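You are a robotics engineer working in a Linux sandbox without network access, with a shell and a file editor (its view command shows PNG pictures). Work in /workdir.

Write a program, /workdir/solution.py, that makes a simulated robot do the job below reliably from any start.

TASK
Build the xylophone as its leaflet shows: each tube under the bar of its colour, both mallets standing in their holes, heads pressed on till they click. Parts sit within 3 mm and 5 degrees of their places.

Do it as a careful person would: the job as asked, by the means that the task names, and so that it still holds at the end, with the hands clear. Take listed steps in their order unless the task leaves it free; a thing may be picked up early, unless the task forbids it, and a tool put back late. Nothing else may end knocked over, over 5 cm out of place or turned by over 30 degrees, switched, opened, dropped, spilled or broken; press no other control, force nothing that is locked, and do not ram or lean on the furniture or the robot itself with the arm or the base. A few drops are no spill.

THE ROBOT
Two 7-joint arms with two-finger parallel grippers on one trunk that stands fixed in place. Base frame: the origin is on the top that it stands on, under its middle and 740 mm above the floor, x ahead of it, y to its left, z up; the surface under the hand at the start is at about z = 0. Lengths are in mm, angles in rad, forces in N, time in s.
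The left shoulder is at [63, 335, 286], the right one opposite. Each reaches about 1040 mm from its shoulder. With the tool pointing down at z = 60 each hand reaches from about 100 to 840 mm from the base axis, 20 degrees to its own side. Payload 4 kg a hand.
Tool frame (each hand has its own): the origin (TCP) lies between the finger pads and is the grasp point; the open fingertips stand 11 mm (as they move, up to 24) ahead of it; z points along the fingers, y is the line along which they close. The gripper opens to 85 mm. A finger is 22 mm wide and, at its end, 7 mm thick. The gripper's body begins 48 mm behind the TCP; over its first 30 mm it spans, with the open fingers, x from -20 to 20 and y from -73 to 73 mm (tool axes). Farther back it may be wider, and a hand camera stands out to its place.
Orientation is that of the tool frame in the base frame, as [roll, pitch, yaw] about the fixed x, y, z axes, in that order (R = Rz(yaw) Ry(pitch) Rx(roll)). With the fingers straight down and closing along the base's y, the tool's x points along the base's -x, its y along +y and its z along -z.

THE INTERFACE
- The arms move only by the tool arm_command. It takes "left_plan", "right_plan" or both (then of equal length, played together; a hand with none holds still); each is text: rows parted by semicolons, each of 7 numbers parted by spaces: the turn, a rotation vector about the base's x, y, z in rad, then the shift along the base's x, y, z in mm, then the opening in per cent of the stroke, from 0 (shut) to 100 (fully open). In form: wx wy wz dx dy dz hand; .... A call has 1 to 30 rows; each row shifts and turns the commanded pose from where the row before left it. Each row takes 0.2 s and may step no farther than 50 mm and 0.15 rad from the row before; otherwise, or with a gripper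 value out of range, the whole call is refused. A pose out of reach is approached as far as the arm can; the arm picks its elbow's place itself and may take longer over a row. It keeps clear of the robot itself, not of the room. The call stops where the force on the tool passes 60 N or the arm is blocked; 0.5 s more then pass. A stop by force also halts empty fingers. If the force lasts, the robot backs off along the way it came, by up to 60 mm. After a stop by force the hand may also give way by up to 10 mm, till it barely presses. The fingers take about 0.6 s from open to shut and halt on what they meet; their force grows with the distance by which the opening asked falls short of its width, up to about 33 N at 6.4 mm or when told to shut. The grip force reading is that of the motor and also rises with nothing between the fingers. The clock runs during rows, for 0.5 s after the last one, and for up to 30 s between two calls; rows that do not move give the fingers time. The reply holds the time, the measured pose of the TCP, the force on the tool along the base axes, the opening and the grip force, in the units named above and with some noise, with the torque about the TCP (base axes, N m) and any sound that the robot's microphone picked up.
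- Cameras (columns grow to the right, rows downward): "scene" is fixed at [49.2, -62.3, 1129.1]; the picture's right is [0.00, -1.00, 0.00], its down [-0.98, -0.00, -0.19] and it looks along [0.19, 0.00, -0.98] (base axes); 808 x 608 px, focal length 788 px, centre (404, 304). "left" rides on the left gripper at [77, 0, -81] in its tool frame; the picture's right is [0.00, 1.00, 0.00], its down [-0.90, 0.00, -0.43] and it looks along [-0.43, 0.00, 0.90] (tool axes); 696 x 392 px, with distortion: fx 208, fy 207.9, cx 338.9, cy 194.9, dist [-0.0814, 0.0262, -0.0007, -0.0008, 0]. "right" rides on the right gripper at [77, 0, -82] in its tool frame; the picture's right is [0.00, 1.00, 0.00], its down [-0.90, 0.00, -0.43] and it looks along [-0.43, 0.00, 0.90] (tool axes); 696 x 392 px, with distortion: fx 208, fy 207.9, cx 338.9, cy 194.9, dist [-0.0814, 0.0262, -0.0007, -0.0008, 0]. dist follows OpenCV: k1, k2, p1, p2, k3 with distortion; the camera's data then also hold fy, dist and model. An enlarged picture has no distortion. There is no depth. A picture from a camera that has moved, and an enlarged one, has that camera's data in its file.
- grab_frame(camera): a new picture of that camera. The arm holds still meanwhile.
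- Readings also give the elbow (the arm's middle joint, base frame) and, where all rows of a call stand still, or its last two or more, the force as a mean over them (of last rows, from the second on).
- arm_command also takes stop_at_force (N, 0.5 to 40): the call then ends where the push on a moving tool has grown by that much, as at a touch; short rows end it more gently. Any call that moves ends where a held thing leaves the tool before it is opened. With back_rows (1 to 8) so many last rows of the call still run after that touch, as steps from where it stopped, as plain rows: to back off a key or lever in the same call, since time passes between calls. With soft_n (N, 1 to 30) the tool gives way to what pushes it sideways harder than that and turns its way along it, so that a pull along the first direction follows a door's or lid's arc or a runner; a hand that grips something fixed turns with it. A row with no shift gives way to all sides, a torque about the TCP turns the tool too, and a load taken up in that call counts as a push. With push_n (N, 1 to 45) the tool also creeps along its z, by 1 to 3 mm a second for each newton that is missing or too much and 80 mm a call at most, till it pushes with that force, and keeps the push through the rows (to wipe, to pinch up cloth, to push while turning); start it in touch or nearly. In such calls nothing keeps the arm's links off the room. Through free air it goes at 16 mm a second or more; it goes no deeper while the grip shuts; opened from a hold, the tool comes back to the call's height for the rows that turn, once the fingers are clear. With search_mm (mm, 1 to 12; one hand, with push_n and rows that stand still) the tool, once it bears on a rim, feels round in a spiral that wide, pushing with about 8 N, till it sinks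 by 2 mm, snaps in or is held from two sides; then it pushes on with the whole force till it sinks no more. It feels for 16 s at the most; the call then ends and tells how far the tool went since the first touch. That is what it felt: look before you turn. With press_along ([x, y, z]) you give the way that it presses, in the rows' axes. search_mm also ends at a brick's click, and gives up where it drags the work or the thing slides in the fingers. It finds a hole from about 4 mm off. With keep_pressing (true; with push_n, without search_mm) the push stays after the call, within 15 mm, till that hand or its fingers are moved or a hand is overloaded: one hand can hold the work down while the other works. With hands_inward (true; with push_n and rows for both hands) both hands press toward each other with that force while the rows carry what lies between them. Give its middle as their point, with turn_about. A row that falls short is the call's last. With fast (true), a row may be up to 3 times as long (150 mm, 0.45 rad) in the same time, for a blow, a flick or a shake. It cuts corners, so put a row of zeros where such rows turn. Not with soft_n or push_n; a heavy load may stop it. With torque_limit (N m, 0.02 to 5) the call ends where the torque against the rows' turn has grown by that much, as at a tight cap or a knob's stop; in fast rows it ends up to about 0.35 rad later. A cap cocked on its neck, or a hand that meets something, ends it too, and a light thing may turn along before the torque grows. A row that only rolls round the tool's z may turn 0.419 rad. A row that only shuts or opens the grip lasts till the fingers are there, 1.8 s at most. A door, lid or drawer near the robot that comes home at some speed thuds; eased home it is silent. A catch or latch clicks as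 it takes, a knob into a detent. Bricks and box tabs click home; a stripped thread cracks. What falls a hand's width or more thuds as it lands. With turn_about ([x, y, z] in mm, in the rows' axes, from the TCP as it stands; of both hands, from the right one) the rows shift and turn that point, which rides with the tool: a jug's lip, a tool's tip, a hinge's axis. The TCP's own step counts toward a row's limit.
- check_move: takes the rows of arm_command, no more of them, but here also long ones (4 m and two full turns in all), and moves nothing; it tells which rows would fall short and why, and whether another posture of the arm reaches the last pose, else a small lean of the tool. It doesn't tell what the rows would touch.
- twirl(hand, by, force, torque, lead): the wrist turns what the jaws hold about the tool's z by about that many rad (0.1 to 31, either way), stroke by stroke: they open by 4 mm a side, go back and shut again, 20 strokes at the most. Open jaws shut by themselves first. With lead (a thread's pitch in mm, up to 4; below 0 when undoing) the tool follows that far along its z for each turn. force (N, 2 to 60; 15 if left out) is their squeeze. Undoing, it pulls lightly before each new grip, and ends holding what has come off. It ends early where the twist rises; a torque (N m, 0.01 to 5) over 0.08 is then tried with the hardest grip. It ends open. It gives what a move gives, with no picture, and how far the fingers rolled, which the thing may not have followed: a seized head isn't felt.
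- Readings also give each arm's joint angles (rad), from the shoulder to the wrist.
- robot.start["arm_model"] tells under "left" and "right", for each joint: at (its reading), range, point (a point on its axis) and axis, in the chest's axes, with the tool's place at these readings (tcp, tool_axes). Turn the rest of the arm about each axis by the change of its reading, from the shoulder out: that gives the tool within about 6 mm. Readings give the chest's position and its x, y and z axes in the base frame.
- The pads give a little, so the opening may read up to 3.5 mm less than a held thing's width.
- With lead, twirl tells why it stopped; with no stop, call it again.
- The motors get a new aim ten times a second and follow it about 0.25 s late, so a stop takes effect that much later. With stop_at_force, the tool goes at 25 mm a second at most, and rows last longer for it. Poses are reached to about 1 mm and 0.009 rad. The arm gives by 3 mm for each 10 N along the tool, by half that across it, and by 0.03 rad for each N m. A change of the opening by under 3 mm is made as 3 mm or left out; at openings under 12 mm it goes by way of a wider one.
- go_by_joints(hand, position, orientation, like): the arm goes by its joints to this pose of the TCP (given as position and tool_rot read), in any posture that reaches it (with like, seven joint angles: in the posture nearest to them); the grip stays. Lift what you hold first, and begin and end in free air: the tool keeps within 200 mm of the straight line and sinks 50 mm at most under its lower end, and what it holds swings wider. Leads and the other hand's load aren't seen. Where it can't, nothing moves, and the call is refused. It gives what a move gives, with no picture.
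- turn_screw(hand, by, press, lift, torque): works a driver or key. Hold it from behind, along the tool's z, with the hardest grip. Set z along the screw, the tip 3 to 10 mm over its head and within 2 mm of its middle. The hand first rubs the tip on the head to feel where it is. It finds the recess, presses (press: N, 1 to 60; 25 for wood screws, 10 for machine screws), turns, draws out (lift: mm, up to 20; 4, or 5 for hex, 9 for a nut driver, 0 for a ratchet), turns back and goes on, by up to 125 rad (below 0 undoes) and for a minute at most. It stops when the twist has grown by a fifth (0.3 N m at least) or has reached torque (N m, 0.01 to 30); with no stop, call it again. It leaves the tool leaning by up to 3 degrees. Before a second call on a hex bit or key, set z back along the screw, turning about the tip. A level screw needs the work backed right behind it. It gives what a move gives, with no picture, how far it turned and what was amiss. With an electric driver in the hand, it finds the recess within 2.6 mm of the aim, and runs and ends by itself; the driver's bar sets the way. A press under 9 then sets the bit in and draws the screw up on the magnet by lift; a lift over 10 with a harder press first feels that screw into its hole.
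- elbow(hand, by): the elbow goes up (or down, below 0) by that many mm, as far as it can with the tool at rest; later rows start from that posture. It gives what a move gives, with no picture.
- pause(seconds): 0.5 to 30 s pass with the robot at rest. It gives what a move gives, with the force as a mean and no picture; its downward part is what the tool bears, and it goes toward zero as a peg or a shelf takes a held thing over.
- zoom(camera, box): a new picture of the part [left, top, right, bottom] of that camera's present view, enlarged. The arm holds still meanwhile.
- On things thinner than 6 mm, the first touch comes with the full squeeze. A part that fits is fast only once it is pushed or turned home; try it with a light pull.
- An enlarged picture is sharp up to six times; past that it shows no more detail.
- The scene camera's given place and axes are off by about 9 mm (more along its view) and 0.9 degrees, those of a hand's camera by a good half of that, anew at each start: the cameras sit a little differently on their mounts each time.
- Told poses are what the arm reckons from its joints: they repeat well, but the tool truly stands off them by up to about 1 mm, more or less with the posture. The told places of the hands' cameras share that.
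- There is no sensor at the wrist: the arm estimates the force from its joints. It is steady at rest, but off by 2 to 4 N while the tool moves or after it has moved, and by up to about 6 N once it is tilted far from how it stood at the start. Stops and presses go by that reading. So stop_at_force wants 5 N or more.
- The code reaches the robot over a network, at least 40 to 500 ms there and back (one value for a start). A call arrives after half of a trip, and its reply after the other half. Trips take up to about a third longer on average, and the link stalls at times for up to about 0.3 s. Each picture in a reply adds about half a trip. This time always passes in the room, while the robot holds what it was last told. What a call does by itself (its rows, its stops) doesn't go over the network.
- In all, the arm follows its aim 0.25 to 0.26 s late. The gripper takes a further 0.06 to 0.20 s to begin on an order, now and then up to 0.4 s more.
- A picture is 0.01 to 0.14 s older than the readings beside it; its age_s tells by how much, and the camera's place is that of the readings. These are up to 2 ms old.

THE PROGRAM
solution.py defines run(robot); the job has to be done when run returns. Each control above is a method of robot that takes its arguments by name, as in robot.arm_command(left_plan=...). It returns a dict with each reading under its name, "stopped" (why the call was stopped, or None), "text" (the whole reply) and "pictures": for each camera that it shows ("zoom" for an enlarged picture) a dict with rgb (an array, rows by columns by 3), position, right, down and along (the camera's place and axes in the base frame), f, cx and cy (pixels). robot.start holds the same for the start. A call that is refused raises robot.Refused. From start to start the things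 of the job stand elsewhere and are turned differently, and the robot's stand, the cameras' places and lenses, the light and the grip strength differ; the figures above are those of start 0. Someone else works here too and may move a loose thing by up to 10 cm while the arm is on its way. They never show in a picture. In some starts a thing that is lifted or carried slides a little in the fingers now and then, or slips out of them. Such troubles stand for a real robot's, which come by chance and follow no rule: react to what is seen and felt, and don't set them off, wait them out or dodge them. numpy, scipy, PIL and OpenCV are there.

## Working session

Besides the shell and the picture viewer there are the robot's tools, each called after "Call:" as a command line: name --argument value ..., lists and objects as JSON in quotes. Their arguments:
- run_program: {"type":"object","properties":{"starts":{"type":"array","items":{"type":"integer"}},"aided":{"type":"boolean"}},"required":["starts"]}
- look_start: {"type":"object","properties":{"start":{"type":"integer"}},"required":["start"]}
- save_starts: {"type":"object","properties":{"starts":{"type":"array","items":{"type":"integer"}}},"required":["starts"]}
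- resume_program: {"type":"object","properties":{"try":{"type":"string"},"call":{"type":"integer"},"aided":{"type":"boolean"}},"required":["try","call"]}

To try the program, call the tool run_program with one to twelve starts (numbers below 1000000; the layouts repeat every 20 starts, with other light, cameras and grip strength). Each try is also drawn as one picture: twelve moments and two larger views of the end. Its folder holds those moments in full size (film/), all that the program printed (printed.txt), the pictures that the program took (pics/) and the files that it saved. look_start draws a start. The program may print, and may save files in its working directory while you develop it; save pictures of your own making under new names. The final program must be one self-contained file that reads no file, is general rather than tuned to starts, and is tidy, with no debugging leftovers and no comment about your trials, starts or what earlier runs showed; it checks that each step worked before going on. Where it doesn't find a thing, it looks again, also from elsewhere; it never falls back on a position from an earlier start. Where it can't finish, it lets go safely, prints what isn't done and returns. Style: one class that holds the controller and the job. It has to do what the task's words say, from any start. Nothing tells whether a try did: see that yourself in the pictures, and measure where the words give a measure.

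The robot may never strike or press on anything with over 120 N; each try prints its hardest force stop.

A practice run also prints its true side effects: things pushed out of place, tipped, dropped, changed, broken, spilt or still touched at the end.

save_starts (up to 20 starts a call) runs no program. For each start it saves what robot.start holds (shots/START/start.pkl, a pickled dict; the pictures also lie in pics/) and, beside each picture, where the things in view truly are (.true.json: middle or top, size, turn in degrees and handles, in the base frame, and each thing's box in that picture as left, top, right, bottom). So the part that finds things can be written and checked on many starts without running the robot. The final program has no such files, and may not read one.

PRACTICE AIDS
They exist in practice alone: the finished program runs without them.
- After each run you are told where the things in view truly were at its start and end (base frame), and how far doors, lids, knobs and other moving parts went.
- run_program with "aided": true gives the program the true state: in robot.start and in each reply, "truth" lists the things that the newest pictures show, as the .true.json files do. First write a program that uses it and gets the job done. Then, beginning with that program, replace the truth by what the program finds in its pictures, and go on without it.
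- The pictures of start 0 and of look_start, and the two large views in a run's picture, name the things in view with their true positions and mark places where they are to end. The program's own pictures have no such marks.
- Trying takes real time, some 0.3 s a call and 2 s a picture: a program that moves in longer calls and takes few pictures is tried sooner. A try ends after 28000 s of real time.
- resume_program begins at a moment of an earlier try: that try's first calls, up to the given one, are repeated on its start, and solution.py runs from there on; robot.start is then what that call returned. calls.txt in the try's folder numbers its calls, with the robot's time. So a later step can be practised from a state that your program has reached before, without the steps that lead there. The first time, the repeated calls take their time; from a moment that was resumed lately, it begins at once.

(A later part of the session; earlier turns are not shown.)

Call:
run_program --starts '[299,300,301,302,303,304,305,306]' --aided true

```text
start 299: the program ran to its end; ended at 1898 s after 803 calls; force stops 0; side effects: none; picture: runs/031_start299/film.png
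truly, at the start (base frame, mm): red resonator tube middle [347.0, -208.0, 37.0], turned 143.0 degrees; red-dot bar middle [377.0, 293.0, 6.0], turned -92.0 degrees; orange resonator tube middle [219.0, 57.0, 33.0], turned 89.0 degrees; orange-dot bar middle [494.0, 86.0, 6.0], turned 10.0 degrees; yellow resonator tube middle [194.0, -271.0, 29.0], turned 144.0 degrees; yellow-dot bar middle [418.0, 417.0, 6.0], turned -86.0 degrees; green resonator tube middle [285.0, -279.0, 24.0], turned -34.0 degrees; green-dot bar middle [214.0, 181.0, 6.0], turned 70.0 degrees; blue resonator tube middle [157.0, -117.0, 21.0], turned -37.0 degrees; blue-dot bar middle [406.0, 354.0, 6.0], turned -80.0 degrees; mallet stick middle [461.0, -294.0, 19.0], turned -108.0 degrees; mallet stick middle [446.0, -340.0, 19.0], turned -108.0 degrees; mallet head middle [421.0, -221.0, 12.0], turned 159.0 degrees; mallet head middle [265.0, -344.0, 12.0], turned 165.0 degrees; xylophone leaflet middle [634.0, 37.0, 133.0], turned -90.0 degrees; xylophone frame middle [378.0, -10.0, 57.0], turned -90.0 degrees
truly, at the end (base frame, mm): red resonator tube middle [378.0, 96.0, 51.0], turned 142.0 degrees; red-dot bar middle [379.0, 95.0, 100.0], turned -90.0 degrees; orange resonator tube middle [378.0, 53.0, 55.0], turned 90.0 degrees; orange-dot bar middle [378.0, 54.0, 100.0], turned 90.0 degrees; yellow resonator tube middle [378.0, 11.0, 59.0], turned 97.0 degrees; yellow-dot bar middle [379.0, 11.0, 100.0], turned -90.0 degrees; green resonator tube middle [378.0, -31.0, 64.0], turned -104.0 degrees; green-dot bar middle [378.0, -31.0, 100.0], turned -90.0 degrees; blue resonator tube middle [379.0, -73.0, 67.0], turned 11.0 degrees; blue-dot bar middle [378.0, -72.0, 100.0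], turned -90.0 degrees; mallet stick middle [410.0, -125.0, 116.0], turned 71.0 degrees; mallet stick middle [347.0, -125.0, 116.0], turned 154.0 degrees; mallet head middle [466.0, -298.0, 17.0], turned -19.0 degrees; mallet head middle [347.0, -125.0, 201.0], turned -165.0 degrees; brown pizza-style box right front ear middle [127.0, -601.0, 2.0], turned to -0.0 degrees (shut 90.0, open 0.0); brown pizza-style box right side middle [127.0, -703.0, 2.0], turned to 0.0 degrees (shut 90.0, open 0.0)
truly, parts that move: brown pizza-style box right front ear turns from 90 (shut) to 0 (open) degrees: -0 at the start, -0 to -0 on the way, -0 at the end; brown pizza-style box right side turns from 90 (shut) to 0 (open) degrees: 0 at the start, 0 to 0 on the way, 0 at the end; brown pizza-style box left front ear turns from 90 (shut) to 0 (open) degrees: -0 at the start, -0 to -0 on the way, -0 at the end; brown pizza-style box front wall turns from 90 (shut) to 0 (open) degrees: -0 at the start, -0 to -0 on the way, -0 at the end; brown pizza-style box wall top turns from 90 (shut) to 0 (open) degrees: -0 at the start, -0 to -0 on the way, -0 at the end; brown pizza-style box inner wall turns from 90 (shut) to 0 (open) degrees: -0 at the start, -0 to -0 on the way, -0 at the end
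Setback: the green tube is not where it was.
Setback: the blue bar slipped out.
Setback: the green bar slipped out.
Setback: the first head slipped out.
Setback: the first head is not where it was.
Setback: the first head is not where it was.
Setback: the first head is not where it was.
Setback: the first head is not where it was.
Setback: the first head is not where it was.
Setback: the first head is not where it was.
Setback: the first head is not where it was.
Setback: the first head is not where it was.
Setback: the first head is not where it was.
Not in place: first head.

start 300: the program ran to its end; ended at 952 s after 615 calls; force stops 0; side effects: none; picture: runs/031_start300/film.png
truly, at the start (base frame, mm): red resonator tube middle [317.0, -357.0, 37.0], turned -146.0 degrees; red-dot bar middle [351.0, 202.0, 6.0], turned -90.0 degrees; orange resonator tube middle [182.0, -164.0, 33.0], turned 13.0 degrees; orange-dot bar middle [404.0, 72.0, 6.0], turned -80.0 degrees; yellow resonator tube middle [278.0, -203.0, 29.0], turned 1.0 degrees; yellow-dot bar middle [501.0, 320.0, 6.0], turned -74.0 degrees; green resonator tube middle [205.0, -76.0, 24.0], turned -167.0 degrees; green-dot bar middle [342.0, 150.0, 6.0], turned -95.0 degrees; blue resonator tube middle [480.0, -178.0, 21.0], turned 116.0 degrees; blue-dot bar middle [398.0, 249.0, 6.0], turned -89.0 degrees; mallet stick middle [371.0, -416.0, 19.0], turned -93.0 degrees; mallet stick middle [368.0, -464.0, 19.0], turned -94.0 degrees; mallet head middle [413.0, -296.0, 12.0], turned -75.0 degrees; mallet head middle [488.0, -480.0, 12.0], turned -35.0 degrees; stick rest middle [370.0, -440.0, 10.0], turned -94.0 degrees; xylophone leaflet middle [615.0, -120.0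, 133.0], turned -91.0 degrees
truly, at the end (base frame, mm): red resonator tube middle [378.0, -5.0, 51.0], turned -87.0 degrees; red-dot bar middle [378.0, -5.0, 100.0], turned -90.0 degrees; orange resonator tube middle [378.0, -47.0, 55.0], turned -30.0 degrees; orange-dot bar middle [379.0, -47.0, 100.0], turned -90.0 degrees; yellow resonator tube middle [378.0, -88.0, 59.0], turned -44.0 degrees; yellow-dot bar middle [378.0, -89.0, 100.0], turned -90.0 degrees; green resonator tube middle [378.0, -131.0, 64.0], turned -165.0 degrees; green-dot bar middle [378.0, -131.0, 100.0], turned -90.0 degrees; blue resonator tube middle [378.0, -173.0, 67.0], turned 85.0 degrees; blue-dot bar middle [378.0, -173.0, 100.0], turned -90.0 degrees; mallet stick middle [346.0, -225.0, 116.0], turned 180.0 degrees; mallet stick middle [410.0, -225.0, 116.0], turned 95.0 degrees; mallet head middle [410.0, -225.0, 199.0], turned 33.0 degrees; mallet head middle [346.0, -225.0, 199.0], turned -46.0 degrees; brown pizza-style box right front ear middle [127.0, -701.0, 2.0], turned to -0.0 degrees (shut 90.0, open 0.0); brown pizza-style box inner wall middle [245.0, -641.0, 2.0], turned to -0.0 degrees (shut 90.0, open 0.0)
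truly, parts that move: brown pizza-style box right front ear turns from 90 (shut) to 0 (open) degrees: -0 at the start, -0 to -0 on the way, -0 at the end; brown pizza-style box inner wall turns from 90 (shut) to 0 (open) degrees: -0 at the start, -0 to -0 on the way, -0 at the end; brown pizza-style box left front ear turns from 90 (shut) to 0 (open) degrees: -0 at the start, -0 to -0 on the way, -0 at the end; brown pizza-style box wall top turns from 90 (shut) to 0 (open) degrees: -0 at the start, -0 to -0 on the way, -0 at the end
Setback: the frame is not where it was.
Setback: the blue bar slipped out.
Setback: the green bar is not where it was.
Setback: the yellow bar slipped out.
Setback: the second head slipped out.
Setback: the frame is not where it was.
Setback: the second stick is not seen standing.
The xylophone is built.

start 301: the program ran to its end; ended at 2704 s after 1292 calls; force stops 0; side effects: none; picture: runs/031_start301/film.png
truly, at the start (base frame, mm): red resonator tube middle [463.0, -208.0, 37.0], turned -100.0 degrees; red-dot bar middle [214.0, 34.0, 6.0], turned 0.0 degrees; orange resonator tube middle [207.0, -371.0, 33.0], turned -45.0 degrees; orange-dot bar middle [392.0, 172.0, 6.0], turned -87.0 degrees; yellow resonator tube middle [495.0, -140.0, 29.0], turned -11.0 degrees; yellow-dot bar middle [403.0, 396.0, 6.0], turned -68.0 degrees; green resonator tube middle [364.0, -233.0, 24.0], turned -124.0 degrees; green-dot bar middle [384.0, 228.0, 6.0], turned -90.0 degrees; blue resonator tube middle [188.0, -255.0, 21.0], turned -62.0 degrees; blue-dot bar middle [425.0, 297.0, 6.0], turned -70.0 degrees; mallet stick middle [429.0, -338.0, 19.0], turned -121.0 degrees; mallet stick middle [404.0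, -380.0, 19.0], turned -121.0 degrees; mallet head middle [486.0, -78.0, 12.0], turned -133.0 degrees; mallet head middle [301.0, -184.0, 12.0], turned -170.0 degrees; xylophone frame middle [378.0, -10.0, 57.0], turned -90.0 degrees; xylophone leaflet middle [627.0, 4.0, 133.0], turned -89.0 degrees
truly, at the end (base frame, mm): red resonator tube middle [378.0, 94.0, 51.0], turned -103.0 degrees; red-dot bar middle [378.0, 95.0, 100.0], turned 90.0 degrees; orange resonator tube middle [378.0, 53.0, 55.0], turned 178.0 degrees; orange-dot bar middle [379.0, 53.0, 100.0], turned -90.0 degrees; yellow resonator tube middle [378.0, 11.0, 59.0], turned -25.0 degrees; yellow-dot bar middle [379.0, 11.0, 100.0], turned -90.0 degrees; green resonator tube middle [378.0, -31.0, 64.0], turned -126.0 degrees; green-dot bar middle [378.0, -31.0, 100.0], turned 89.0 degrees; blue resonator tube middle [379.0, -73.0, 67.0], turned -74.0 degrees; blue-dot bar middle [379.0, -73.0, 100.0], turned -90.0 degrees; mallet stick middle [346.0, -125.0, 116.0], turned 174.0 degrees; mallet stick middle [410.0, -125.0, 116.0], turned 145.0 degrees; mallet head middle [347.0, -125.0, 199.0], turned 107.0 degrees; mallet head middle [368.0, -122.0, 88.0], turned 63.0 degrees; yellow plug middle [223.0, 624.0, 6.0], turned 148.0 degrees; brown pizza-style box right front ear middle [127.0, -601.0, 2.0], turned to -0.0 degrees (shut 90.0, open 0.0)
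truly, parts that move: brown pizza-style box right front ear turns from 90 (shut) to 0 (open) degrees: -0 at the start, -0 to -0 on the way, -0 at the end; brown pizza-style box right side turns from 90 (shut) to 0 (open) degrees: 0 at the start, 0 to 0 on the way, 0 at the end; brown pizza-style box left front ear turns from 90 (shut) to 0 (open) degrees: -0 at the start, -0 to -0 on the way, -0 at the end; brown pizza-style box front wall turns from 90 (shut) to 0 (open) degrees: -0 at the start, -0 to -0 on the way, -0 at the end; brown pizza-style box wall top turns from 90 (shut) to 0 (open) degrees: -0 at the start, -0 to -0 on the way, -0 at the end; brown pizza-style box inner wall turns from 90 (shut) to 0 (open) degrees: -0 at the start, -0 to -0 on the way, -0 at the end
Setback: the green bar slipped out.
Setback: the red bar slipped out.
Setback: the first head slipped out.
Setback: there is no grip on the first head.
Setback: the first head is not where it was.
Setback: there is no grip on the first head.
Setback: there is no grip on the first head.
Setback: the first head is not where it was.
Setback: the first head is not where it was.
Setback: there is no grip on the first head.
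Setback: the first head is not where it was.
Setback: there is no grip on the first head.
Not in place: first head.

start 302: the program ran to its end; ended at 2119 s after 1118 calls; force stops 0; side effects: none; picture: runs/031_start302/film.png
truly, at the start (base frame, mm): red resonator tube middle [211.0, -265.0, 37.0], turned -58.0 degrees; red-dot bar middle [337.0, 284.0, 6.0], turned -81.0 degrees; orange resonator tube middle [240.0, -34.0, 33.0], turned 11.0 degrees; orange-dot bar middle [151.0, 26.0, 6.0], turned 156.0 degrees; yellow resonator tube middle [318.0, -236.0, 29.0], turned 141.0 degrees; yellow-dot bar middle [439.0, 428.0, 6.0], turned -99.0 degrees; green resonator tube middle [422.0, -221.0, 24.0], turned 175.0 degrees; green-dot bar middle [381.0, 205.0, 6.0], turned 96.0 degrees; blue resonator tube middle [477.0, 109.0, 21.0], turned -98.0 degrees; blue-dot bar middle [540.0, 280.0, 6.0], turned 100.0 degrees; mallet stick middle [346.0, -334.0, 19.0], turned -58.0 degrees; mallet stick middle [371.0, -376.0, 19.0], turned -59.0 degrees; mallet head middle [213.0, -112.0, 12.0], turned -29.0 degrees; mallet head middle [277.0, 101.0, 12.0], turned 4.0 degrees; xylophone frame middle [378.0, -10.0, 57.0], turned -90.0 degrees; xylophone leaflet middle [631.0, -18.0, 133.0], turned -90.0 degrees
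truly, at the end (base frame, mm): red resonator tube middle [378.0, 95.0, 51.0], turned -177.0 degrees; red-dot bar middle [379.0, 95.0, 100.0], turned -90.0 degrees; orange resonator tube middle [378.0, 53.0, 55.0], turned -47.0 degrees; orange-dot bar middle [379.0, 53.0, 100.0], turned -90.0 degrees; yellow resonator tube middle [379.0, 10.0, 59.0], turned 138.0 degrees; yellow-dot bar middle [379.0, 11.0, 100.0], turned -90.0 degrees; green resonator tube middle [379.0, -31.0, 64.0], turned 174.0 degrees; green-dot bar middle [379.0, -30.0, 100.0], turned 90.0 degrees; blue resonator tube middle [379.0, -73.0, 67.0], turned -128.0 degrees; blue-dot bar middle [379.0, -73.0, 100.0], turned 90.0 degrees; mallet stick middle [413.0, -127.0, 116.0], turned 99.0 degrees; mallet stick middle [360.0, -164.0, 85.0], turned 161.0 degrees; mallet head middle [213.0, -112.0, 12.0], turned -29.0 degrees; mallet head middle [446.0, -420.0, 12.0], turned -162.0 degrees; brown pizza-style box right front ear middle [127.0, -601.0, 2.0], turned to -0.0 degrees (shut 90.0, open 0.0); yellow plug middle [223.0, 624.0, 6.0], turned 148.0 degrees
truly, parts that move: brown pizza-style box right front ear turns from 90 (shut) to 0 (open) degrees: -0 at the start, -0 to -0 on the way, -0 at the end; brown pizza-style box right side turns from 90 (shut) to 0 (open) degrees: 0 at the start, 0 to 0 on the way, 0 at the end; brown pizza-style box left front ear turns from 90 (shut) to 0 (open) degrees: -0 at the start, -0 to -0 on the way, -0 at the end; brown pizza-style box front wall turns from 90 (shut) to 0 (open) degrees: -0 at the start, -0 to -0 on the way, -0 at the end; brown pizza-style box wall top turns from 90 (shut) to 0 (open) degrees: -0 at the start, -0 to -0 on the way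, -0 at the end; brown pizza-style box inner wall turns from 90 (shut) to 0 (open) degrees: -0 at the start, -0 to -0 on the way, -0 at the end
Setback: the blue bar slipped out.
Setback: the yellow bar slipped out.
Setback: the second stick does not sit.
Setback: there is no grip on the second stick.
Setback: there is no grip on the second stick.
Setback: there is no grip on the second stick.
Setback: there is no grip on the second stick.
Setback: there is no grip on the second stick.
Setback: there is no grip on the second stick.
Setback: there is no grip on the second stick.
Setback: there is no grip on the second stick.
Setback: there is no grip on the second stick.
Not in place: second stick, first head, second head.

start 303: the program ran to its end; ended at 770 s after 476 calls; force stops 0; side effects: none; picture: runs/031_start303/film.png
truly, at the start (base frame, mm): red resonator tube middle [149.0, -619.0, 37.0], turned -52.0 degrees; red-dot bar middle [305.0, -104.0, 6.0], turned -94.0 degrees; orange resonator tube middle [219.0, -480.0, 33.0], turned -8.0 degrees; orange-dot bar middle [262.0, -227.0, 6.0], turned -99.0 degrees; yellow resonator tube middle [297.0, -644.0, 29.0], turned -96.0 degrees; yellow-dot bar middle [370.0, 31.0, 6.0], turned 86.0 degrees; green resonator tube middle [198.0, -298.0, 24.0], turned -127.0 degrees; green-dot bar middle [348.0, -167.0, 6.0], turned -91.0 degrees; blue resonator tube middle [247.0, -645.0, 21.0], turned 77.0 degrees; blue-dot bar middle [362.0, -39.0, 6.0], turned -84.0 degrees; mallet stick middle [463.0, -754.0, 19.0], turned -106.0 degrees; mallet stick middle [449.0, -801.0, 19.0], turned -106.0 degrees; mallet head middle [350.0, -742.0, 12.0], turned 97.0 degrees; mallet head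 middle [213.0, -593.0, 12.0], turned -57.0 degrees; blue patch lead middle [432.0, 129.0, 3.0]; purple patch lead middle [353.0, 129.0, 3.0]
truly, at the end (base frame, mm): red resonator tube middle [328.0, -305.0, 51.0], turned 82.0 degrees; red-dot bar middle [328.0, -306.0, 100.0], turned -90.0 degrees; orange resonator tube middle [328.0, -347.0, 55.0], turned -40.0 degrees; orange-dot bar middle [329.0, -347.0, 100.0], turned -90.0 degrees; yellow resonator tube middle [328.0, -389.0, 59.0], turned -109.0 degrees; yellow-dot bar middle [327.0, -388.0, 100.0], turned 90.0 degrees; green resonator tube middle [328.0, -431.0, 64.0], turned -109.0 degrees; green-dot bar middle [328.0, -432.0, 100.0], turned -90.0 degrees; blue resonator tube middle [328.0, -474.0, 67.0], turned 76.0 degrees; blue-dot bar middle [328.0, -473.0, 100.0], turned -90.0 degrees; mallet stick middle [296.0, -525.0, 116.0], turned 11.0 degrees; mallet stick middle [360.0, -526.0, 116.0], turned -28.0 degrees; mallet head middle [360.0, -526.0, 199.0], turned 171.0 degrees; mallet head middle [296.0, -525.0, 199.0], turned -28.0 degrees
truly, parts that move: brown pizza-style box inner wall turns from 90 (shut) to 0 (open) degrees: -0 at the start, -0 to -0 on the way, -0 at the end; brown pizza-style box left front ear turns from 90 (shut) to 0 (open) degrees: -0 at the start, -0 to -0 on the way, -0 at the end
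Setback: the frame is not where it was.
Setback: the green bar is not where it was.
Setback: the yellow bar slipped out.
Setback: the orange bar slipped out.
The xylophone is built.

start 304: the program ran to its end; ended at 4381 s after 1763 calls; force stops 0; side effects: none; picture: runs/031_start304/film.png
truly, at the start (base frame, mm): red resonator tube middle [432.0, -223.0, 37.0], turned 6.0 degrees; red-dot bar middle [357.0, 345.0, 6.0], turned -93.0 degrees; orange resonator tube middle [358.0, -236.0, 33.0], turned 99.0 degrees; orange-dot bar middle [82.0, 120.0, 6.0], turned 112.0 degrees; yellow resonator tube middle [223.0, 101.0, 29.0], turned 71.0 degrees; yellow-dot bar middle [478.0, 469.0, 6.0], turned -84.0 degrees; green resonator tube middle [368.0, -154.0, 24.0], turned -15.0 degrees; green-dot bar middle [255.0, 239.0, 6.0], turned 116.0 degrees; blue resonator tube middle [129.0, 19.0, 21.0], turned -148.0 degrees; blue-dot bar middle [268.0, 432.0, 6.0], turned -64.0 degrees; mallet stick middle [411.0, -297.0, 19.0], turned -96.0 degrees; mallet stick middle [406.0, -346.0, 19.0], turned -96.0 degrees; mallet head middle [186.0, -115.0, 12.0], turned -112.0 degrees; mallet head middle [235.0, -148.0, 12.0], turned -107.0 degrees; xylophone leaflet middle [570.0, 51.0, 133.0], turned -89.0 degrees; xylophone frame middle [328.0, 40.0, 57.0], turned -90.0 degrees
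truly, at the end (base frame, mm): red resonator tube middle [329.0, 145.0, 51.0], turned 7.0 degrees; red-dot bar middle [329.0, 145.0, 100.0], turned -90.0 degrees; orange resonator tube middle [328.0, 103.0, 55.0], turned 100.0 degrees; orange-dot bar middle [329.0, 103.0, 100.0], turned 89.0 degrees; yellow resonator tube middle [329.0, 61.0, 59.0], turned 25.0 degrees; yellow-dot bar middle [328.0, 61.0, 100.0], turned -89.0 degrees; green resonator tube middle [328.0, 19.0, 64.0], turned 90.0 degrees; green-dot bar middle [329.0, 19.0, 100.0], turned 90.0 degrees; blue resonator tube middle [329.0, -23.0, 67.0], turned -105.0 degrees; blue-dot bar middle [329.0, -23.0, 100.0], turned -90.0 degrees; mallet stick middle [360.0, -75.0, 116.0], turned 60.0 degrees; mallet stick middle [296.0, -74.0, 116.0], turned 19.0 degrees; mallet head middle [325.0, -85.0, 88.0], turned -144.0 degrees; mallet head middle [296.0, -74.0, 199.0], turned -77.0 degrees; yellow plug middle [173.0, 674.0, 6.0], turned 148.0 degrees; yellow plug middle [213.0, 674.0, 6.0], turned 17.0 degrees
truly, parts that move: brown pizza-style box right side turns from 90 (shut) to 0 (open) degrees: 0 at the start, 0 to 0 on the way, 0 at the end; brown pizza-style box left side turns from 90 (shut) to 0 (open) degrees: 0 at the start, 0 to 0 on the way, 0 at the end; brown pizza-style box front wall turns from 90 (shut) to 0 (open) degrees: -0 at the start, -0 to -0 on the way, -0 at the end; brown pizza-style box left front ear turns from 90 (shut) to 0 (open) degrees: -0 at the start, -0 to -0 on the way, -0 at the end; brown pizza-style box inner wall turns from 90 (shut) to 0 (open) degrees: -0 at the start, -0 to -0 on the way, -0 at the end; brown pizza-style box wall top turns from 90 (shut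) to 0 (open) degrees: -0 at the start, -0 to -0 on the way, -0 at the end; brown pizza-style box right front ear turns from 90 (shut) to 0 (open) degrees: -0 at the start, -0 to -0 on the way, -0 at the end
Setback: the frame is not where it was.
Setback: the yellow bar slipped out.
Setback: the red bar slipped out.
Setback: the yellow bar slipped out.
Setback: the yellow bar slipped out.
Setback: the first head slipped out.
Setback: there is no grip on the first head.
Setback: there is no grip on the first head.
Setback: it found no way there; nothing moved.
Setback: the first head is not in sight.
Setback: the first head is not in sight.
Setback: there is no grip on the first head.
Setback: there is no grip on the first head.
Setback: it found no way there; nothing moved.
Setback: the first head is not in sight.
Setback: it found no way there; nothing moved.
Setback: the first head is not in sight.
Setback: the first head is not in sight.
Not in place: first head.

start 305: the program ran to its end; ended at 1586 s after 742 calls; force stops 0; side effects: none; picture: runs/031_start305/film.png
truly, at the start (base frame, mm): red resonator tube middle [371.0, -429.0, 37.0], turned 104.0 degrees; red-dot bar middle [365.0, 277.0, 6.0], turned -96.0 degrees; orange resonator tube middle [488.0, -29.0, 33.0], turned 65.0 degrees; orange-dot bar middle [221.0, -55.0, 6.0], turned -163.0 degrees; yellow resonator tube middle [552.0, -192.0, 29.0], turned 12.0 degrees; yellow-dot bar middle [428.0, 406.0, 6.0], turned -83.0 degrees; green resonator tube middle [139.0, -172.0, 24.0], turned -146.0 degrees; green-dot bar middle [310.0, 204.0, 6.0], turned -100.0 degrees; blue resonator tube middle [418.0, -229.0, 21.0], turned -104.0 degrees; blue-dot bar middle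 [417.0, 338.0, 6.0], turned -96.0 degrees; mallet stick middle [408.0, -326.0, 19.0], turned -90.0 degrees; mallet stick middle [408.0, -374.0, 19.0], turned -90.0 degrees; mallet head middle [356.0, -218.0, 12.0], turned 37.0 degrees; mallet head middle [254.0, -195.0, 12.0], turned -9.0 degrees; xylophone leaflet middle [625.0, 60.0, 133.0], turned -90.0 degrees; album tin middle [460.0, -640.0, 9.0], turned -87.0 degrees
truly, at the end (base frame, mm): red resonator tube middle [378.0, 96.0, 51.0], turned 179.0 degrees; red-dot bar middle [378.0, 96.0, 100.0], turned -90.0 degrees; orange resonator tube middle [378.0, 53.0, 55.0], turned 81.0 degrees; orange-dot bar middle [379.0, 53.0, 100.0], turned -90.0 degrees; yellow resonator tube middle [379.0, 11.0, 59.0], turned 48.0 degrees; yellow-dot bar middle [379.0, 12.0, 100.0], turned -89.0 degrees; green resonator tube middle [378.0, -31.0, 64.0], turned 119.0 degrees; green-dot bar middle [379.0, -31.0, 100.0], turned -90.0 degrees; blue resonator tube middle [378.0, -73.0, 67.0], turned -76.0 degrees; blue-dot bar middle [379.0, -73.0, 100.0], turned -90.0 degrees; mallet stick middle [410.0, -125.0, 116.0], turned -171.0 degrees; mallet stick middle [347.0, -124.0, 116.0], turned 153.0 degrees; mallet head middle [347.0, -124.0, 199.0], turned -23.0 degrees; mallet head middle [410.0, -125.0, 199.0], turned 96.0 degrees; brown pizza-style box right front ear middle [127.0, -601.0, 2.0], turned to -0.0 degrees (shut 90.0, open 0.0); brown pizza-style box right side middle [127.0, -703.0, 2.0], turned to 0.0 degrees (shut 90.0, open 0.0)
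truly, parts that move: brown pizza-style box right front ear turns from 90 (shut) to 0 (open) degrees: -0 at the start, -0 to -0 on the way, -0 at the end; brown pizza-style box right side turns from 90 (shut) to 0 (open) degrees: 0 at the start, 0 to 0 on the way, 0 at the end; brown pizza-style box left front ear turns from 90 (shut) to 0 (open) degrees: -0 at the start, -0 to -0 on the way, -0 at the end; brown pizza-style box front wall turns from 90 (shut) to 0 (open) degrees: -0 at the start, -0 to -0 on the way, -0 at the end; brown pizza-style box wall top turns from 90 (shut) to 0 (open) degrees: -0 at the start, -0 to -0 on the way, -0 at the end; brown pizza-style box inner wall turns from 90 (shut) to 0 (open) degrees: -0 at the start, -0 to -0 on the way, -0 at the end
Setback: the yellow tube is not where it was.
Setback: the orange bar slipped out.
Setback: the red bar slipped out.
Setback: the first head slipped out.
Setback: the frame is not where it was.
Setback: the first stick is not seen standing.
The xylophone is built.

start 306: the program ran to its end; ended at 805 s after 471 calls; force stops 0; side effects: none; picture: runs/031_start306/film.png
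truly, at the start (base frame, mm): red resonator tube middle [372.0, -349.0, 37.0], turned 121.0 degrees; red-dot bar middle [410.0, 192.0, 6.0], turned -92.0 degrees; orange resonator tube middle [407.0, -296.0, 33.0], turned 99.0 degrees; orange-dot bar middle [411.0, 83.0, 6.0], turned -89.0 degrees; yellow resonator tube middle [272.0, -74.0, 29.0], turned 39.0 degrees; yellow-dot bar middle [406.0, 304.0, 6.0], turned -87.0 degrees; green resonator tube middle [207.0, -166.0, 24.0], turned 46.0 degrees; green-dot bar middle [367.0, 137.0, 6.0], turned -86.0 degrees; blue resonator tube middle [487.0, 6.0, 21.0], turned -142.0 degrees; blue-dot bar middle [379.0, 249.0, 6.0], turned -85.0 degrees; mallet stick middle [433.0, -431.0, 19.0], turned -83.0 degrees; mallet stick middle [439.0, -479.0, 19.0], turned -83.0 degrees; mallet head middle [538.0, -366.0, 12.0], turned 46.0 degrees; mallet head middle [324.0, -508.0, 12.0], turned -94.0 degrees; stick rest middle [436.0, -455.0, 10.0], turned -83.0 degrees; xylophone leaflet middle [632.0, -110.0, 133.0], turned -90.0 degrees
truly, at the end (base frame, mm): red resonator tube middle [378.0, -5.0, 51.0], turned -179.0 degrees; red-dot bar middle [378.0, -5.0, 100.0], turned -90.0 degrees; orange resonator tube middle [378.0, -47.0, 55.0], turned 113.0 degrees; orange-dot bar middle [379.0, -47.0, 100.0], turned -90.0 degrees; yellow resonator tube middle [378.0, -89.0, 59.0], turned -8.0 degrees; yellow-dot bar middle [378.0, -89.0, 100.0], turned -90.0 degrees; green resonator tube middle [378.0, -131.0, 64.0], turned 62.0 degrees; green-dot bar middle [379.0, -131.0, 100.0], turned 89.0 degrees; blue resonator tube middle [379.0, -172.0, 67.0], turned -159.0 degrees; blue-dot bar middle [378.0, -173.0, 100.0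], turned -91.0 degrees; mallet stick middle [346.0, -225.0, 116.0], turned 176.0 degrees; mallet stick middle [410.0, -225.0, 116.0], turned 141.0 degrees; mallet head middle [410.0, -225.0, 199.0], turned 122.0 degrees; mallet head middle [346.0, -225.0, 200.0], turned -34.0 degrees; brown pizza-style box right front ear middle [127.0, -701.0, 2.0], turned to -0.0 degrees (shut 90.0, open 0.0); brown pizza-style box inner wall middle [245.0, -641.0, 2.0], turned to -0.0 degrees (shut 90.0, open 0.0)
truly, parts that move: brown pizza-style box right front ear turns from 90 (shut) to 0 (open) degrees: -0 at the start, -0 to -0 on the way, -0 at the end; brown pizza-style box inner wall turns from 90 (shut) to 0 (open) degrees: -0 at the start, -0 to -0 on the way, -0 at the end; brown pizza-style box left front ear turns from 90 (shut) to 0 (open) degrees: -0 at the start, -0 to -0 on the way, -0 at the end
Setback: the blue bar slipped out.
Setback: the green bar slipped out.
Setback: the frame is not where it was.
The xylophone is built.
```

```bash
cd /workdir && grep -n -E "take first stick|take second stick|look_for second stick" runs/031_start302/log.txt | head -4; a=$(grep -n "take second stick" runs/031_start302/log.txt | head -1 | cut -d: -f1); sed -n "$a,$((a+100))p" runs/031_start302/log.txt | grep -v TRUE.*bar | cut -c1-260
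```

```text
753: 551.1  > take first stick
822: 601.3  > take second stick
939: 669.4  > look_for second stick
1061: 822.9  > look_for second stick
 601.3  > take second stick
 601.3   > plan second stick
 601.3   < plan {hand=right take={tool=<391.2 -361.2 32.8|-147 44> width=7.00 gap=27.00 room=0.00 cost=0.61} leave={tool=<350.2 -111.5 139.8|75 45> goal=<346.7 -124.8 31.0|0 57> drop=0 cost=0.01} cost=0.95}
 601.3   > travel <391.2 -361.2 152.8|-147 44>
 601.3    #374 arm r 8  [415.6, -179.6, 213.5] F [0.9, 1.8, -1.0] gap 84.8 E571 q 0.0 0.8 -0.4 1.2 -0.0 1.8 -1.2 
 605.0    #375 arm r 10  [404.0, -257.5, 183.4] F [-0.2, 0.4, -1.6] gap 84.8 E587 q 0.2 0.8 -0.1 1.4 0.0 1.7 -1.8 
 607.7    #376 arm r 10  [394.5, -335.7, 159.2] F [0.0, 0.3, -0.8] gap 84.8 E585 q 0.3 0.8 0.2 1.5 0.1 1.6 -2.5 
 610.4    #377 arm r 5  [391.4, -360.7, 152.4] F [0.7, 1.7, -0.3] gap 84.8 E581 q 0.3 0.8 0.3 1.6 0.1 1.5 -2.7 
 612.0      TRUE stick rest [358.0, -355.0, 10.0] -58.0 0
 612.0   > find_parts [view102]
 612.0   < find_parts [second stick]
 612.0   #379 arm r 6  [390.8, -361.2, 62.5] F [1.5, 0.0, -0.9] gap 27.6 E529 q 0.3 0.9 0.3 1.6 0.1 1.3 -2.7 
 614.3   fit confirm stick view103 at [ 299.  -420.1   19. ] d [-0.  0.  0.] [-0.1 -0.7 -0. ] agree 0.97 0.91
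 614.3   #381 arm r 7 {'stop_at_force': 8.0} [390.7, -361.7, 32.8] F [0.9, 1.0, -0.3] gap 27.6 E508 q 0.3 1.0 0.3 1.6 0.1 1.3 -2.7 
 616.6   fit confirm stick view104 at [ 298.4 -420.8   18.9] d [-0.     0.    -0.001] [-0.7 -0.7 -0. ] agree 0.92 0.75
 616.6   #383 arm r 1  [390.9, -361.6, 32.9] F [0.9, 1.1, -0.3] gap 6.8 E510 q 0.3 1.0 0.3 1.6 0.1 1.3 -2.7 
 618.2   #384 arm r 4  [391.4, -361.6, 73.1] F [0.5, 1.0, -0.8] gap 6.8 E537 q 0.3 0.9 0.3 1.6 0.1 1.4 -2.7 
 619.7   > draw_out
 619.7  < take {hand=right take={tool=<390.9 -361.1 32.8|-147 44> width=7.00 gap=27.00 room=0.00 cost=0.61} leave={tool=<350.2 -111.5 139.8|75 45> goal=<346.7 -124.8 31.0|0 57> drop=0 cost=0.01} cost=0.95}
 619.7  > insert second stick
 619.7   INJECT frame [ -1.942 -38.82    0.145]
 619.7   > travel <363.3 -153.1 240.8|83 44>
 619.7    #386 arm r 9  [387.1, -330.6, 153.2] F [0.8, 0.3, -0.5] gap 6.8 E597 q 0.3 0.7 0.1 1.6 0.2 1.5 -2.3 
 622.5    #387 arm r 10  [379.4, -283.6, 172.4] F [0.3, 0.7, -0.7] gap 6.8 E617 q 0.3 0.7 -0.1 1.6 0.4 1.5 -1.6 
 625.2    #388 arm r 10  [372.6, -234.8, 235.5] F [0.7, -0.7, -1.1] gap 6.8 E633 q 0.3 0.6 -0.4 1.6 0.5 1.7 -1.0 
 627.8    #389 arm r 10  [366.7, -185.9, 230.3] F [0.2, 0.0, -0.3] gap 6.8 E610 q 0.4 0.7 -0.7 1.5 0.6 1.8 -0.3 
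 630.5    #390 arm r 8  [362.6, -152.9, 240.6] F [0.4, 0.1, -0.2] gap 6.8 E594 q 0.5 0.8 -0.7 1.5 0.7 1.9 0.1 
 632.8      TRUE mallet stick [362.0, -167.0, 217.0] 165.0 1
 632.8      TRUE stick rest [358.0, -354.0, 10.0] -58.0 0
 632.8   fit slides stick view105 at [ 361.6 -167.   130.8] d [-0.    -0.001  0.   ] [ 0.3 -0.   0. ] agree 1.00 0.39
 632.8   fit slides stick view105 at [ 361.5 -167.8  130.9] d [-0.008 -0.001  0.   ] [ 0.2 -0.9  0.1] agree 1.00 0.39
 632.8   fit slides stick view105 at [ 362.6 -159.2  130.9] d [-0.034  0.001 -0.   ] [ 0.1 -3.8 -0.4] agree 0.77 0.41
 632.8   fit slides stick view105 at [ 361.3 -169.1  129.8] d [ 0.087 -0.011  0.   ] [ 1.3  9.3 -1.8] agree 1.00 0.40
 632.8   fit slides stick view105 at [ 364.  -149.7  132. ] d [-0.06   0.002 -0.001] [-0.  -6.6 -1.5] agree 0.67 0.44
 632.8   fit slides stick view105 at [ 359.  -185.8  133.2] d [ 0.045 -0.004  0.   ] [ 0.4  4.9 -0.8] agree 0.85 0.32
 632.8   fit follow_frame frame view105 at [376.2 -48.5   0. ] d [0. 0. 0.] [ 0.1 -0.   0. ] agree 0.01 0.05
 632.8   fit follow_frame frame view105 at [376.4 -48.9   0. ] d [0. 0. 0.] [ 0.3 -0.5  0. ] agree 0.01 0.05
 632.8   #392 arm r 3  [363.5, -153.3, 203.6] F [-0.6, 0.3, -0.4] gap 6.8 E581 q 0.5 0.8 -0.7 1.5 0.7 1.8 0.1 
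 634.7      TRUE mallet stick [362.0, -167.0, 180.0] 165.0 0
 634.7   fit slides stick view106 at [ 361.8 -167.4   93.8] d [0. 0. 0.] [ 0. -0. -0.] agree 1.00 0.42
 634.7   fit slides stick view106 at [ 362.1 -165.9   94.9] d [-0.093  0.01   0.   ] [ -1.  -10.    0.6] agree 1.00 0.41
 634.7   fit slides stick view106 at [ 361.7 -168.5   92.8] d [ 0.097 -0.01  -0.   ] [ 1.1 10.4 -1.8] agree 1.00 0.43
 634.7   fit slides stick view106 at [ 364.1 -149.8   94.7] d [-0.058  0.004 -0.001] [-0.3 -6.2 -1.8] agree 0.67 0.46
 634.7   fit slides stick view106 at [ 359.8 -183.1   95.7] d [ 0.075 -0.005 -0.001] [ 0.5  8.1 -1.4] agree 0.88 0.36
 634.7   fit follow_frame frame view106 at [376.2 -48.4   0. ] d [-0.  0.  0.] [ 0. -0.  0.] agree 0.02 0.05
 634.7   fit follow_frame frame view106 at [376.4 -48.4   0. ] d [-0.  0.  0.] [0.3 0.1 0. ] agree 0.02 0.05
 634.7   > enter second stick <363.1 -153.1 185.8|83 44> 0
 634.7    #394 arm r 2  [363.7, -152.8, 189.8] F [0.5, 0.7, -0.7] gap 6.8 E574 q 0.5 0.8 -0.7 1.5 0.7 1.8 0.1 
 636.4    #395 arm r 6 {'stop_at_force': 8.0} [363.2, -153.4, 179.8] F [0.6, -1.4, 3.1] gap 6.8 E573 q 0.5 0.8 -0.7 1.6 0.7 1.8 0.1 
 638.2    #396 arm r 8 {'stop_at_force': 12.0} [363.3, -153.9, 178.2] F [-0.7, -1.8, 3.9] gap 6.8 E574 q 0.5 0.8 -0.7 1.6 0.7 1.7 0.1 stopped in row 3 (right hand): 
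 639.6   < enter False
 639.6   #397 arm r 3  [362.7, -152.8, 192.5] F [-0.3, -1.0, -1.0] gap 6.8 E578 q 0.5 0.8 -0.7 1.5 0.7 1.8 0.1 
 640.9   #398 arm r 2  [363.3, -152.4, 203.0] F [-0.1, -0.2, -0.5] gap 6.8 E580 q 0.5 0.8 -0.7 1.5 0.7 1.8 0.1 
 641.9      TRUE mallet stick [362.0, -166.0, 179.0] 164.0 1
 641.9   fit slides stick view107 at [ 359.1 -166.3   93.3] d [ 0.001  0.013 -0.   ] [-1.4  0.2  0. ] agree 1.00 0.42
 641.9   fit slides stick view107 at [ 359.2 -166.1   93.4] d [ 0.004  0.013 -0.   ] [-1.3  0.3  0.1] agree 1.00 0.42
 641.9   fit slides stick view107 at [ 360.2 -158.9   93.5] d [-0.037  0.015  0.001] [-1.6 -4.  -0.3] agree 0.79 0.44
 641.9   fit slides stick view107 at [ 358.9 -167.3   92.3] d [ 0.099  0.003 -0.002] [-0.3 10.6 -1.8] agree 1.00 0.43
 641.9   fit slides stick view107 at [ 361.5 -149.9   94.3] d [-0.068  0.014  0.002] [-1.7 -7.3 -1.6] agree 0.70 0.46
 641.9   fit slides stick view107 at [ 357.2 -183.1   95.3] d [ 0.062  0.003 -0.003] [-0.7  7.  -1.3] agree 0.80 0.36
 641.9   fit follow_frame frame view107 at [376.2 -48.5   0. ] d [-0.  0.  0.] [ 0.1 -0.   0. ] agree 0.02 0.05
 641.9   fit follow_frame frame view107 at [376.5 -48.8   0. ] d [-0.  0.  0.] [ 0.3 -0.3  0. ] agree 0.02 0.05
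 641.9   > enter second stick <363.1 -153.0 185.7|83 44> 0
 641.9    #400 arm r 2  [363.2, -152.9, 189.3] F [1.0, -0.3, -0.1] gap 6.8 E575 q 0.5 0.8 -0.7 1.5 0.7 1.8 0.1 
 643.6    #401 arm r 6 {'stop_at_force': 8.0} [363.0, -152.4, 183.8] F [0.2, -0.8, -0.2] gap 6.8 E575 q 0.5 0.8 -0.7 1.6 0.7 1.8 0.1 stopped in row 6 (right hand): 
 645.6   < enter False
 645.6   #402 arm r 2  [363.4, -152.6, 194.0] F [0.0, -0.2, 0.8] gap 6.8 E580 q 0.5 0.8 -0.7 1.5 0.7 1.8 0.1 
 646.6   #403 arm r 2  [362.2, -153.5, 204.3] F [0.6, -0.9, -0.1] gap 6.8 E586 q 0.5 0.8 -0.7 1.5 0.7 1.8 0.1 
 647.7   fit slides stick view108 at [ 360.8 -167.    94.6] d [-0.    -0.001  0.   ] [ 0.2 -0.   0. ] agree 1.00 0.42
 647.7   fit slides stick view108 at [ 361.7 -160.6   94.8] d [-0.048  0.003 -0.001] [-0.2 -5.1 -0.5] agree 0.81 0.44
 647.7   fit slides stick view108 at [ 360.7 -168.3   93.5] d [ 0.095 -0.011  0.001] [ 1.3 10.2 -1.8] agree 1.00 0.42
 647.7   fit slides stick view108 at [ 363.  -150.4   95.6] d [-0.067  0.004 -0.002] [-0.2 -7.1 -1.8] agree 0.69 0.47
 647.7   fit slides stick view108 at [ 358.8 -182.4   96.2] d [ 0.078 -0.007  0.   ] [ 0.8  8.3 -1.6] agree 0.87 0.37
 647.7   fit follow_frame frame view108 at [376.1 -48.4  -0. ] d [-0.  0. -0.] [-0.  0. -0.] agree 0.01 0.05
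 647.7   fit follow_frame frame view108 at [375.8 -48.2  -0. ] d [ 0. -0. -0.] [-0.3  0.2 -0. ] agree 0.02 0.05
 647.7   > enter second stick <364.4 -153.2 185.7|83 44> 0
 647.7    #405 arm r 2  [364.7, -153.6, 189.7] F [-0.1, -0.5, 0.9] gap 6.8 E578 q 0.5 0.8 -0.7 1.5 0.7 1.8 0.1 
 649.5    #406 arm r 6 {'stop_at_force': 8.0} [364.6, -153.5, 179.9] F [0.7, -1.1, 2.9] gap 6.8 E574 q 0.5 0.8 -0.7 1.6 0.7 1.7 0.1 
 651.3    #407 arm r 8 {'stop_at_force': 12.0} [365.3, -153.9, 177.9] F [0.6, -3.0, 2.8] gap 6.8 E576 q 0.5 0.8 -0.7 1.6 0.7 1.7 0.1 stopped in row 3 (right hand): 
 652.7   < enter False
 652.7   #408 arm r 3  [364.7, -153.0, 192.8] F [0.7, -0.5, -0.5] gap 6.8 E579 q 0.5 0.8 -0.7 1.5 0.7 1.8 0.1 
 653.9   #409 arm r 2  [362.4, -152.5, 203.3] F [0.6, -0.5, -0.3] gap 6.8 E582 q 0.5 0.8 -0.7 1.5 0.7 1.8 0.1 
 655.0      TRUE mallet stick [361.0, -166.0, 179.0] 164.0 0
 655.0   fit slides stick view109 at [ 359.7 -167.1   93.7] d [-0.    -0.003  0.   ] [ 0.3 -0.  -0. ] agree 1.00 0.42
 655.0   fit slides stick view109 at [ 359.9 -165.8   94.9] d [-0.095  0.007  0.   ] [ -0.7 -10.2   0.6] agree 1.00 0.41
 655.0   fit slides stick view109 at [ 359.2 -170.9   93.4] d [ 0.072 -0.009 -0.   ] [ 1.   7.6 -1.3] agree 0.90 0.41
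 655.0   fit slides stick view109 at [ 361.7 -151.4   94.6] d [-0.076  0.004 -0.001] [-0.3 -8.1 -1.7] agree 0.70 0.46
 655.0   fit slides stick view109 at [ 357.6 -182.9   95.7] d [ 0.074 -0.007 -0.   ] [ 0.8  7.9 -1.5] agree 0.88 0.37
 655.0   fit follow_frame frame view109 at [376.2 -48.4  -0. ] d [-0.  0.  0.] [ 0.  0. -0.] agree 0.02 0.05
 655.0   fit follow_frame frame view109 at [376.8 -48.3   0. ] d [-0.  0.  0.] [0.7 0.2 0. ] agree 0.03 0.05
 655.0   > enter second stick <361.4 -153.0 185.7|83 44> 0
 655.0    #411 arm r 2  [361.3, -152.6, 189.5] F [0.3, -1.1, 0.7] gap 6.8 E579 q 0.5 0.8 -0.7 1.6 0.7 1.8 0.1 
 656.8    #412 arm r 2  [361.4, -152.6, 189.6] F [0.3, -0.9, 0.6] gap 6.8 E579 q 0.5 0.8 -0.7 1.6 0.7 1.8 0.1 
 657.8    #413 arm r 2  [361.5, -152.7, 189.5] F [1.0, -0.2, 0.4] gap 6.8 E579 q 0.5 0.8 -0.7 1.5 0.7 1.8 0.1 
 658.9    #414 arm r 2  [361.4, -152.7, 189.5] F [0.1, 0.1, 0.3] gap 6.8 E581 q 0.5 0.8 -0.7 1.6 0.7 1.8 0.1 
 660.0    #415 arm r 6 {'stop_at_force': 8.0} [361.3, -153.1, 178.2] F [0.5, -0.4, 0.2] gap 6.8 E575 q 0.5 0.8 -0.7 1.6 0.7 1.7 0.1 
 661.8    #416 arm r 8 {'stop_at_force': 12.0} [359.6, -150.5, 143.3] F [-3.5, 3.8, 3.7] gap 6.8 E557 q 0.5 0.9 -0.6 1.6 0.7 1.7 0.0 
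 664.1   < enter True
 664.1   > let_go 13.00
 664.1    #417 arm r 1  [357.4, -149.2, 142.5] F [-0.5, 0.2, -0.6] gap 12.8 E557 q 0.5 0.9 -0.6 1.6 0.7 1.7 0.0 
 666.5    #418 arm r 4  [357.9, -150.7, 167.3] F [1.0, -0.5, -1.4] gap 12.8 E571 q 0.5 0.8 -0.7 1.6 0.7 1.7 0.1 
```

```bash
cd /workdir && for b in 020 030; do for d in runs/${b}_start*; do awk '/> insert/{k=$5} /> let_go/{k=""} /fit follow_frame/&&k!=""{print k,$(NF-1),$NF}' $d/log.txt; done; done | python -c "
import sys,numpy as np,collections
D=collections.defaultdict(list)
for l in sys.stdin:
    k,a,b=l.split();D[k].append((float(a),float(b)))
for k,v in D.items():
    v=np.array(v);print(k,len(v),'score pct',np.percentile(v[:,0],[0,2,10,50]),'share',np.percentile(v[:,1],[0,2,10,50]),'low',v[v[:,0]<.5].tolist())
"; grep -n -E "INJECT|snap|> press|< press|!! " runs/031_start299/log.txt | cut -c1-200 | head -30
```

```text
tube 170 score pct [0.56 0.62 0.8  0.87] share [0.13  0.18  0.209 0.32 ] low []
bar 196 score pct [0.12  0.457 0.645 0.87 ] share [0.02  0.03  0.055 0.19 ] low [[0.2, 0.02], [0.12, 0.02], [0.47, 0.12], [0.48, 0.03], [0.46, 0.04], [0.43, 0.04], [0.43, 0.05]]
stick 75 score pct [0.   0.   0.26 0.9 ] share [0.   0.   0.03 0.07] low [[0.29, 0.04], [0.47, 0.17], [0.0, 0.0], [0.11, 0.02], [0.22, 0.21], [0.31, 0.03], [0.0, 0.0], [0.0, 0.0], [0.0, 0.0], [0.0, 0.0], [0.29, 0.06], [0.45, 0.06], [0.24, 0.04], [0.42, 0.05]]
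125: 177.3   !! take RuntimeError('the green tube is not where it was')
379: 371.2    INJECT drop blue bar row 4
382: 375.5    !! travel RuntimeError('the blue bar slipped out')
383: 375.5   !! insert RuntimeError('the blue bar slipped out')
433: 429.5    INJECT drop green bar row 8
435: 434.4    !! travel RuntimeError('the green bar slipped out')
436: 434.4   !! insert RuntimeError('the green bar slipped out')
898: 785.2    INJECT drop first head row 6
900: 789.6    !! travel RuntimeError('the first head slipped out')
901: 789.6   !! insert RuntimeError('the first head slipped out')
956: 898.1   !! take RuntimeError('the first head is not where it was')
1017:1020.7   !! take RuntimeError('the first head is not where it was')
1056:1052.3   > press <351.4 -122.4 218.1|29 25>
1058:1053.6    #515 arm r 6 {'stop_at_force': 12} [351.1, -121.8, 221.9] F [-0.2, 0.9, -0.6] gap 24.8 E602 q 0.0 0.7 -1.0 1.5 0.4 1.6 -0.6 heard: snap | stopped in row 6 (right hand): 
1059:1056.1   < press True
1132:1188.5   !! take RuntimeError('the first head is not where it was')
1191:1313.2   !! take RuntimeError('the first head is not where it was')
1244:1430.8   !! take RuntimeError('the first head is not where it was')
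1297:1548.8   !! take RuntimeError('the first head is not where it was')
1351:1668.1   !! take RuntimeError('the first head is not where it was')
1404:1778.9   !! take RuntimeError('the first head is not where it was')
1457:1891.8   !! take RuntimeError('the first head is not where it was')
```

```bash
cd /workdir && a=$(grep -n "INJECT drop first head" runs/031_start299/log.txt | head -1 | cut -d: -f1); sed -n "$a,\$p" runs/031_start299/log.txt | grep -v -E "#[0-9]+ |> travel|fit slides|fit sits|sits |TRUE [a-z-]* (bar|res)" | cut -c1-230 | head -70
```

```text
 785.2    INJECT drop first head row 6
 789.6    !! travel RuntimeError('the first head slipped out')
 789.6   !! insert RuntimeError('the first head slipped out')
 789.6  > look_for first head
 792.8      TRUE mallet head [466.0, -298.0, 17.0] -19.0 89
 810.7   > find_parts [view111,view112,view113]
 810.7   < find_parts [second head,first head]
 827.6   > find_fallen first head [view111,view112,view113,view114,view115,view116] [ 465.968 -305.396   11.252]
 889.7      TRUE brown pizza-style box wall top [245.0, -570.0, 2.0] None None
 889.7  > choose [first head,second head]
 889.7   > plan first head
 889.7   < plan {hand=right take={tool=<442.4 -451.4 28.9|-90 35> width=25.00 gap=45.00 room=0.00 cost=0.24} leave={tool=<424.7 -133.2 214.0|-29 55> goal=<410.5 -125.0 187.5|0 57> drop=0 cost=0.53} cost=2.77}
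 889.7  < choose first head
 889.7  > take first head
 889.7   > plan first head
 889.7   < plan {hand=right take={tool=<442.4 -451.4 28.9|-90 35> width=25.00 gap=45.00 room=0.00 cost=0.24} leave={tool=<424.7 -133.2 214.0|-29 55> goal=<410.5 -125.0 187.5|0 57> drop=0 cost=0.53} cost=2.77}
 898.1   > find_parts [view122]
 898.1   < find_parts []
 898.1   fit confirm head view122 at [ 441.2 -478.5   12.5] d [ 0.    -0.     0.003] [-1.2 -0.6 -0. ] agree 0.26 1.00
 898.1   !! take RuntimeError('the first head is not where it was')
 898.1  > look_for first head
 922.9   > find_parts [view123,view124,view125]
 922.9   < find_parts [second head,first head]
 939.8   > find_fallen first head [view123,view124,view125,view126,view127,view128] [ 466.524 -295.743   11.251]
1011.7  > choose [first head,second head]
1011.7   > plan first head
1011.7   < plan {hand=right take={tool=<468.2 -450.0 28.9|-90 35> width=25.00 gap=45.00 room=0.00 cost=0.24} leave={tool=<424.7 -133.2 214.0|-29 55> goal=<410.5 -125.0 187.5|0 57> drop=0 cost=0.53} cost=2.77}
1011.7  < choose first head
1011.7  > take first head
1011.7   > plan first head
1011.7   < plan {hand=right take={tool=<468.2 -450.0 28.9|-90 35> width=25.00 gap=45.00 room=0.00 cost=0.24} leave={tool=<424.7 -133.2 214.0|-29 55> goal=<410.5 -125.0 187.5|0 57> drop=0 cost=0.53} cost=2.77}
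1020.7   > find_parts [view134]
1020.7   < find_parts []
1020.7   fit confirm head view134 at [ 468.  -478.4   12.5] d [ 0.    -0.     0.001] [-0.2 -1.9 -0. ] agree 0.23 1.00
1020.7   !! take RuntimeError('the first head is not where it was')
1020.7  > choose [second head]
1020.7   > plan second head
1020.7   < plan {hand=right take={tool=<270.9 -345.2 31.7|0 25> width=25.00 gap=45.00 room=0.00 cost=0.02} leave={tool=<352.0 -121.9 219.2|30 25> goal=<346.5 -125.0 187.5|0 57> drop=0 cost=0.50} cost=1.15}
1020.7  < choose second head
1020.7  > take second head
1020.7   > plan second head
1020.7   < plan {hand=right take={tool=<270.9 -345.2 31.7|0 25> width=25.00 gap=45.00 room=0.00 cost=0.02} leave={tool=<352.0 -121.9 219.2|30 25> goal=<346.5 -125.0 187.5|0 57> drop=0 cost=0.50} cost=1.15}
1030.4   > find_parts [view135]
1030.4   < find_parts [second head]
1033.4   fit confirm head view136 at [ 266.4 -343.7    0.8] d [-0.     0.     0.005] [ 1.2 -0.1  0.8] agree 0.85 1.00
1036.7   fit confirm head view137 at [ 266.3 -343.8    0.5] d [-0.    -0.     0.004] [-0.1 -0.1  0.5] agree 0.85 1.00
1041.2   > draw_out
1041.2  < take {hand=right take={tool=<271.6 -343.6 31.7|0 25> width=25.00 gap=45.00 room=0.00 cost=0.02} leave={tool=<352.0 -121.9 219.2|30 25> goal=<346.5 -125.0 187.5|0 57> drop=0 cost=0.50} cost=1.15}
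1041.2  > insert second head
1045.5      TRUE mallet head [345.0, -126.0, 268.0] -165.0 0
1045.5   fit follow_stick stick view138 at [ 346.3 -125.2   31. ] d [-0.009  0.005  0.   ] [-0.1 -0.1  0. ] agree 0.91 0.26
1047.8      TRUE mallet head [346.0, -125.0, 242.0] -165.0 0
1047.8   fit follow_stick stick view139 at [ 346.3 -125.1   31. ] d [0.001 0.003 0.   ] [-0.1  0.   0. ] agree 0.97 0.20
1047.8   > enter second head <352.5 -121.1 231.6|29 25> 0
1052.3   < enter True
1052.3   > press <351.4 -122.4 218.1|29 25>
1056.1   < press True
1056.1   > finish_mallet second head <351.4 -122.4 218.1|29 25>
1059.0    > let_go 37.00
1063.9       TRUE mallet stick [347.0, -125.0, 116.0] 154.0 0
1063.9       TRUE mallet head [347.0, -125.0, 201.0] -165.0 1
1063.9    fit follow_frame frame view140 at [378.3  -9.8  -0. ] d [-0.  0. -0.] [-0.   0.2 -0. ] agree 0.91 0.02
1063.9  > look_for first head
1086.2   > find_parts [view141,view142,view143]
1086.2   < find_parts [first head]
1104.3   > find_fallen first head [view141,view142,view143,view144,view145,view146] [ 466.253 -296.189   11.251]
1166.1  > choose [first head]
1166.1   > plan first head
1166.1   < plan {hand=right take={tool=<467.4 -298.0 32.2|70 5> width=25.00 gap=32.00 room=1.40 cost=1.51} leave={tool=<415.6 -144.1 197.5|0 57> goal=<410.5 -125.0 187.5|0 57> drop=0 cost=0.35} cost=4.85}
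1166.1  < choose first head
```

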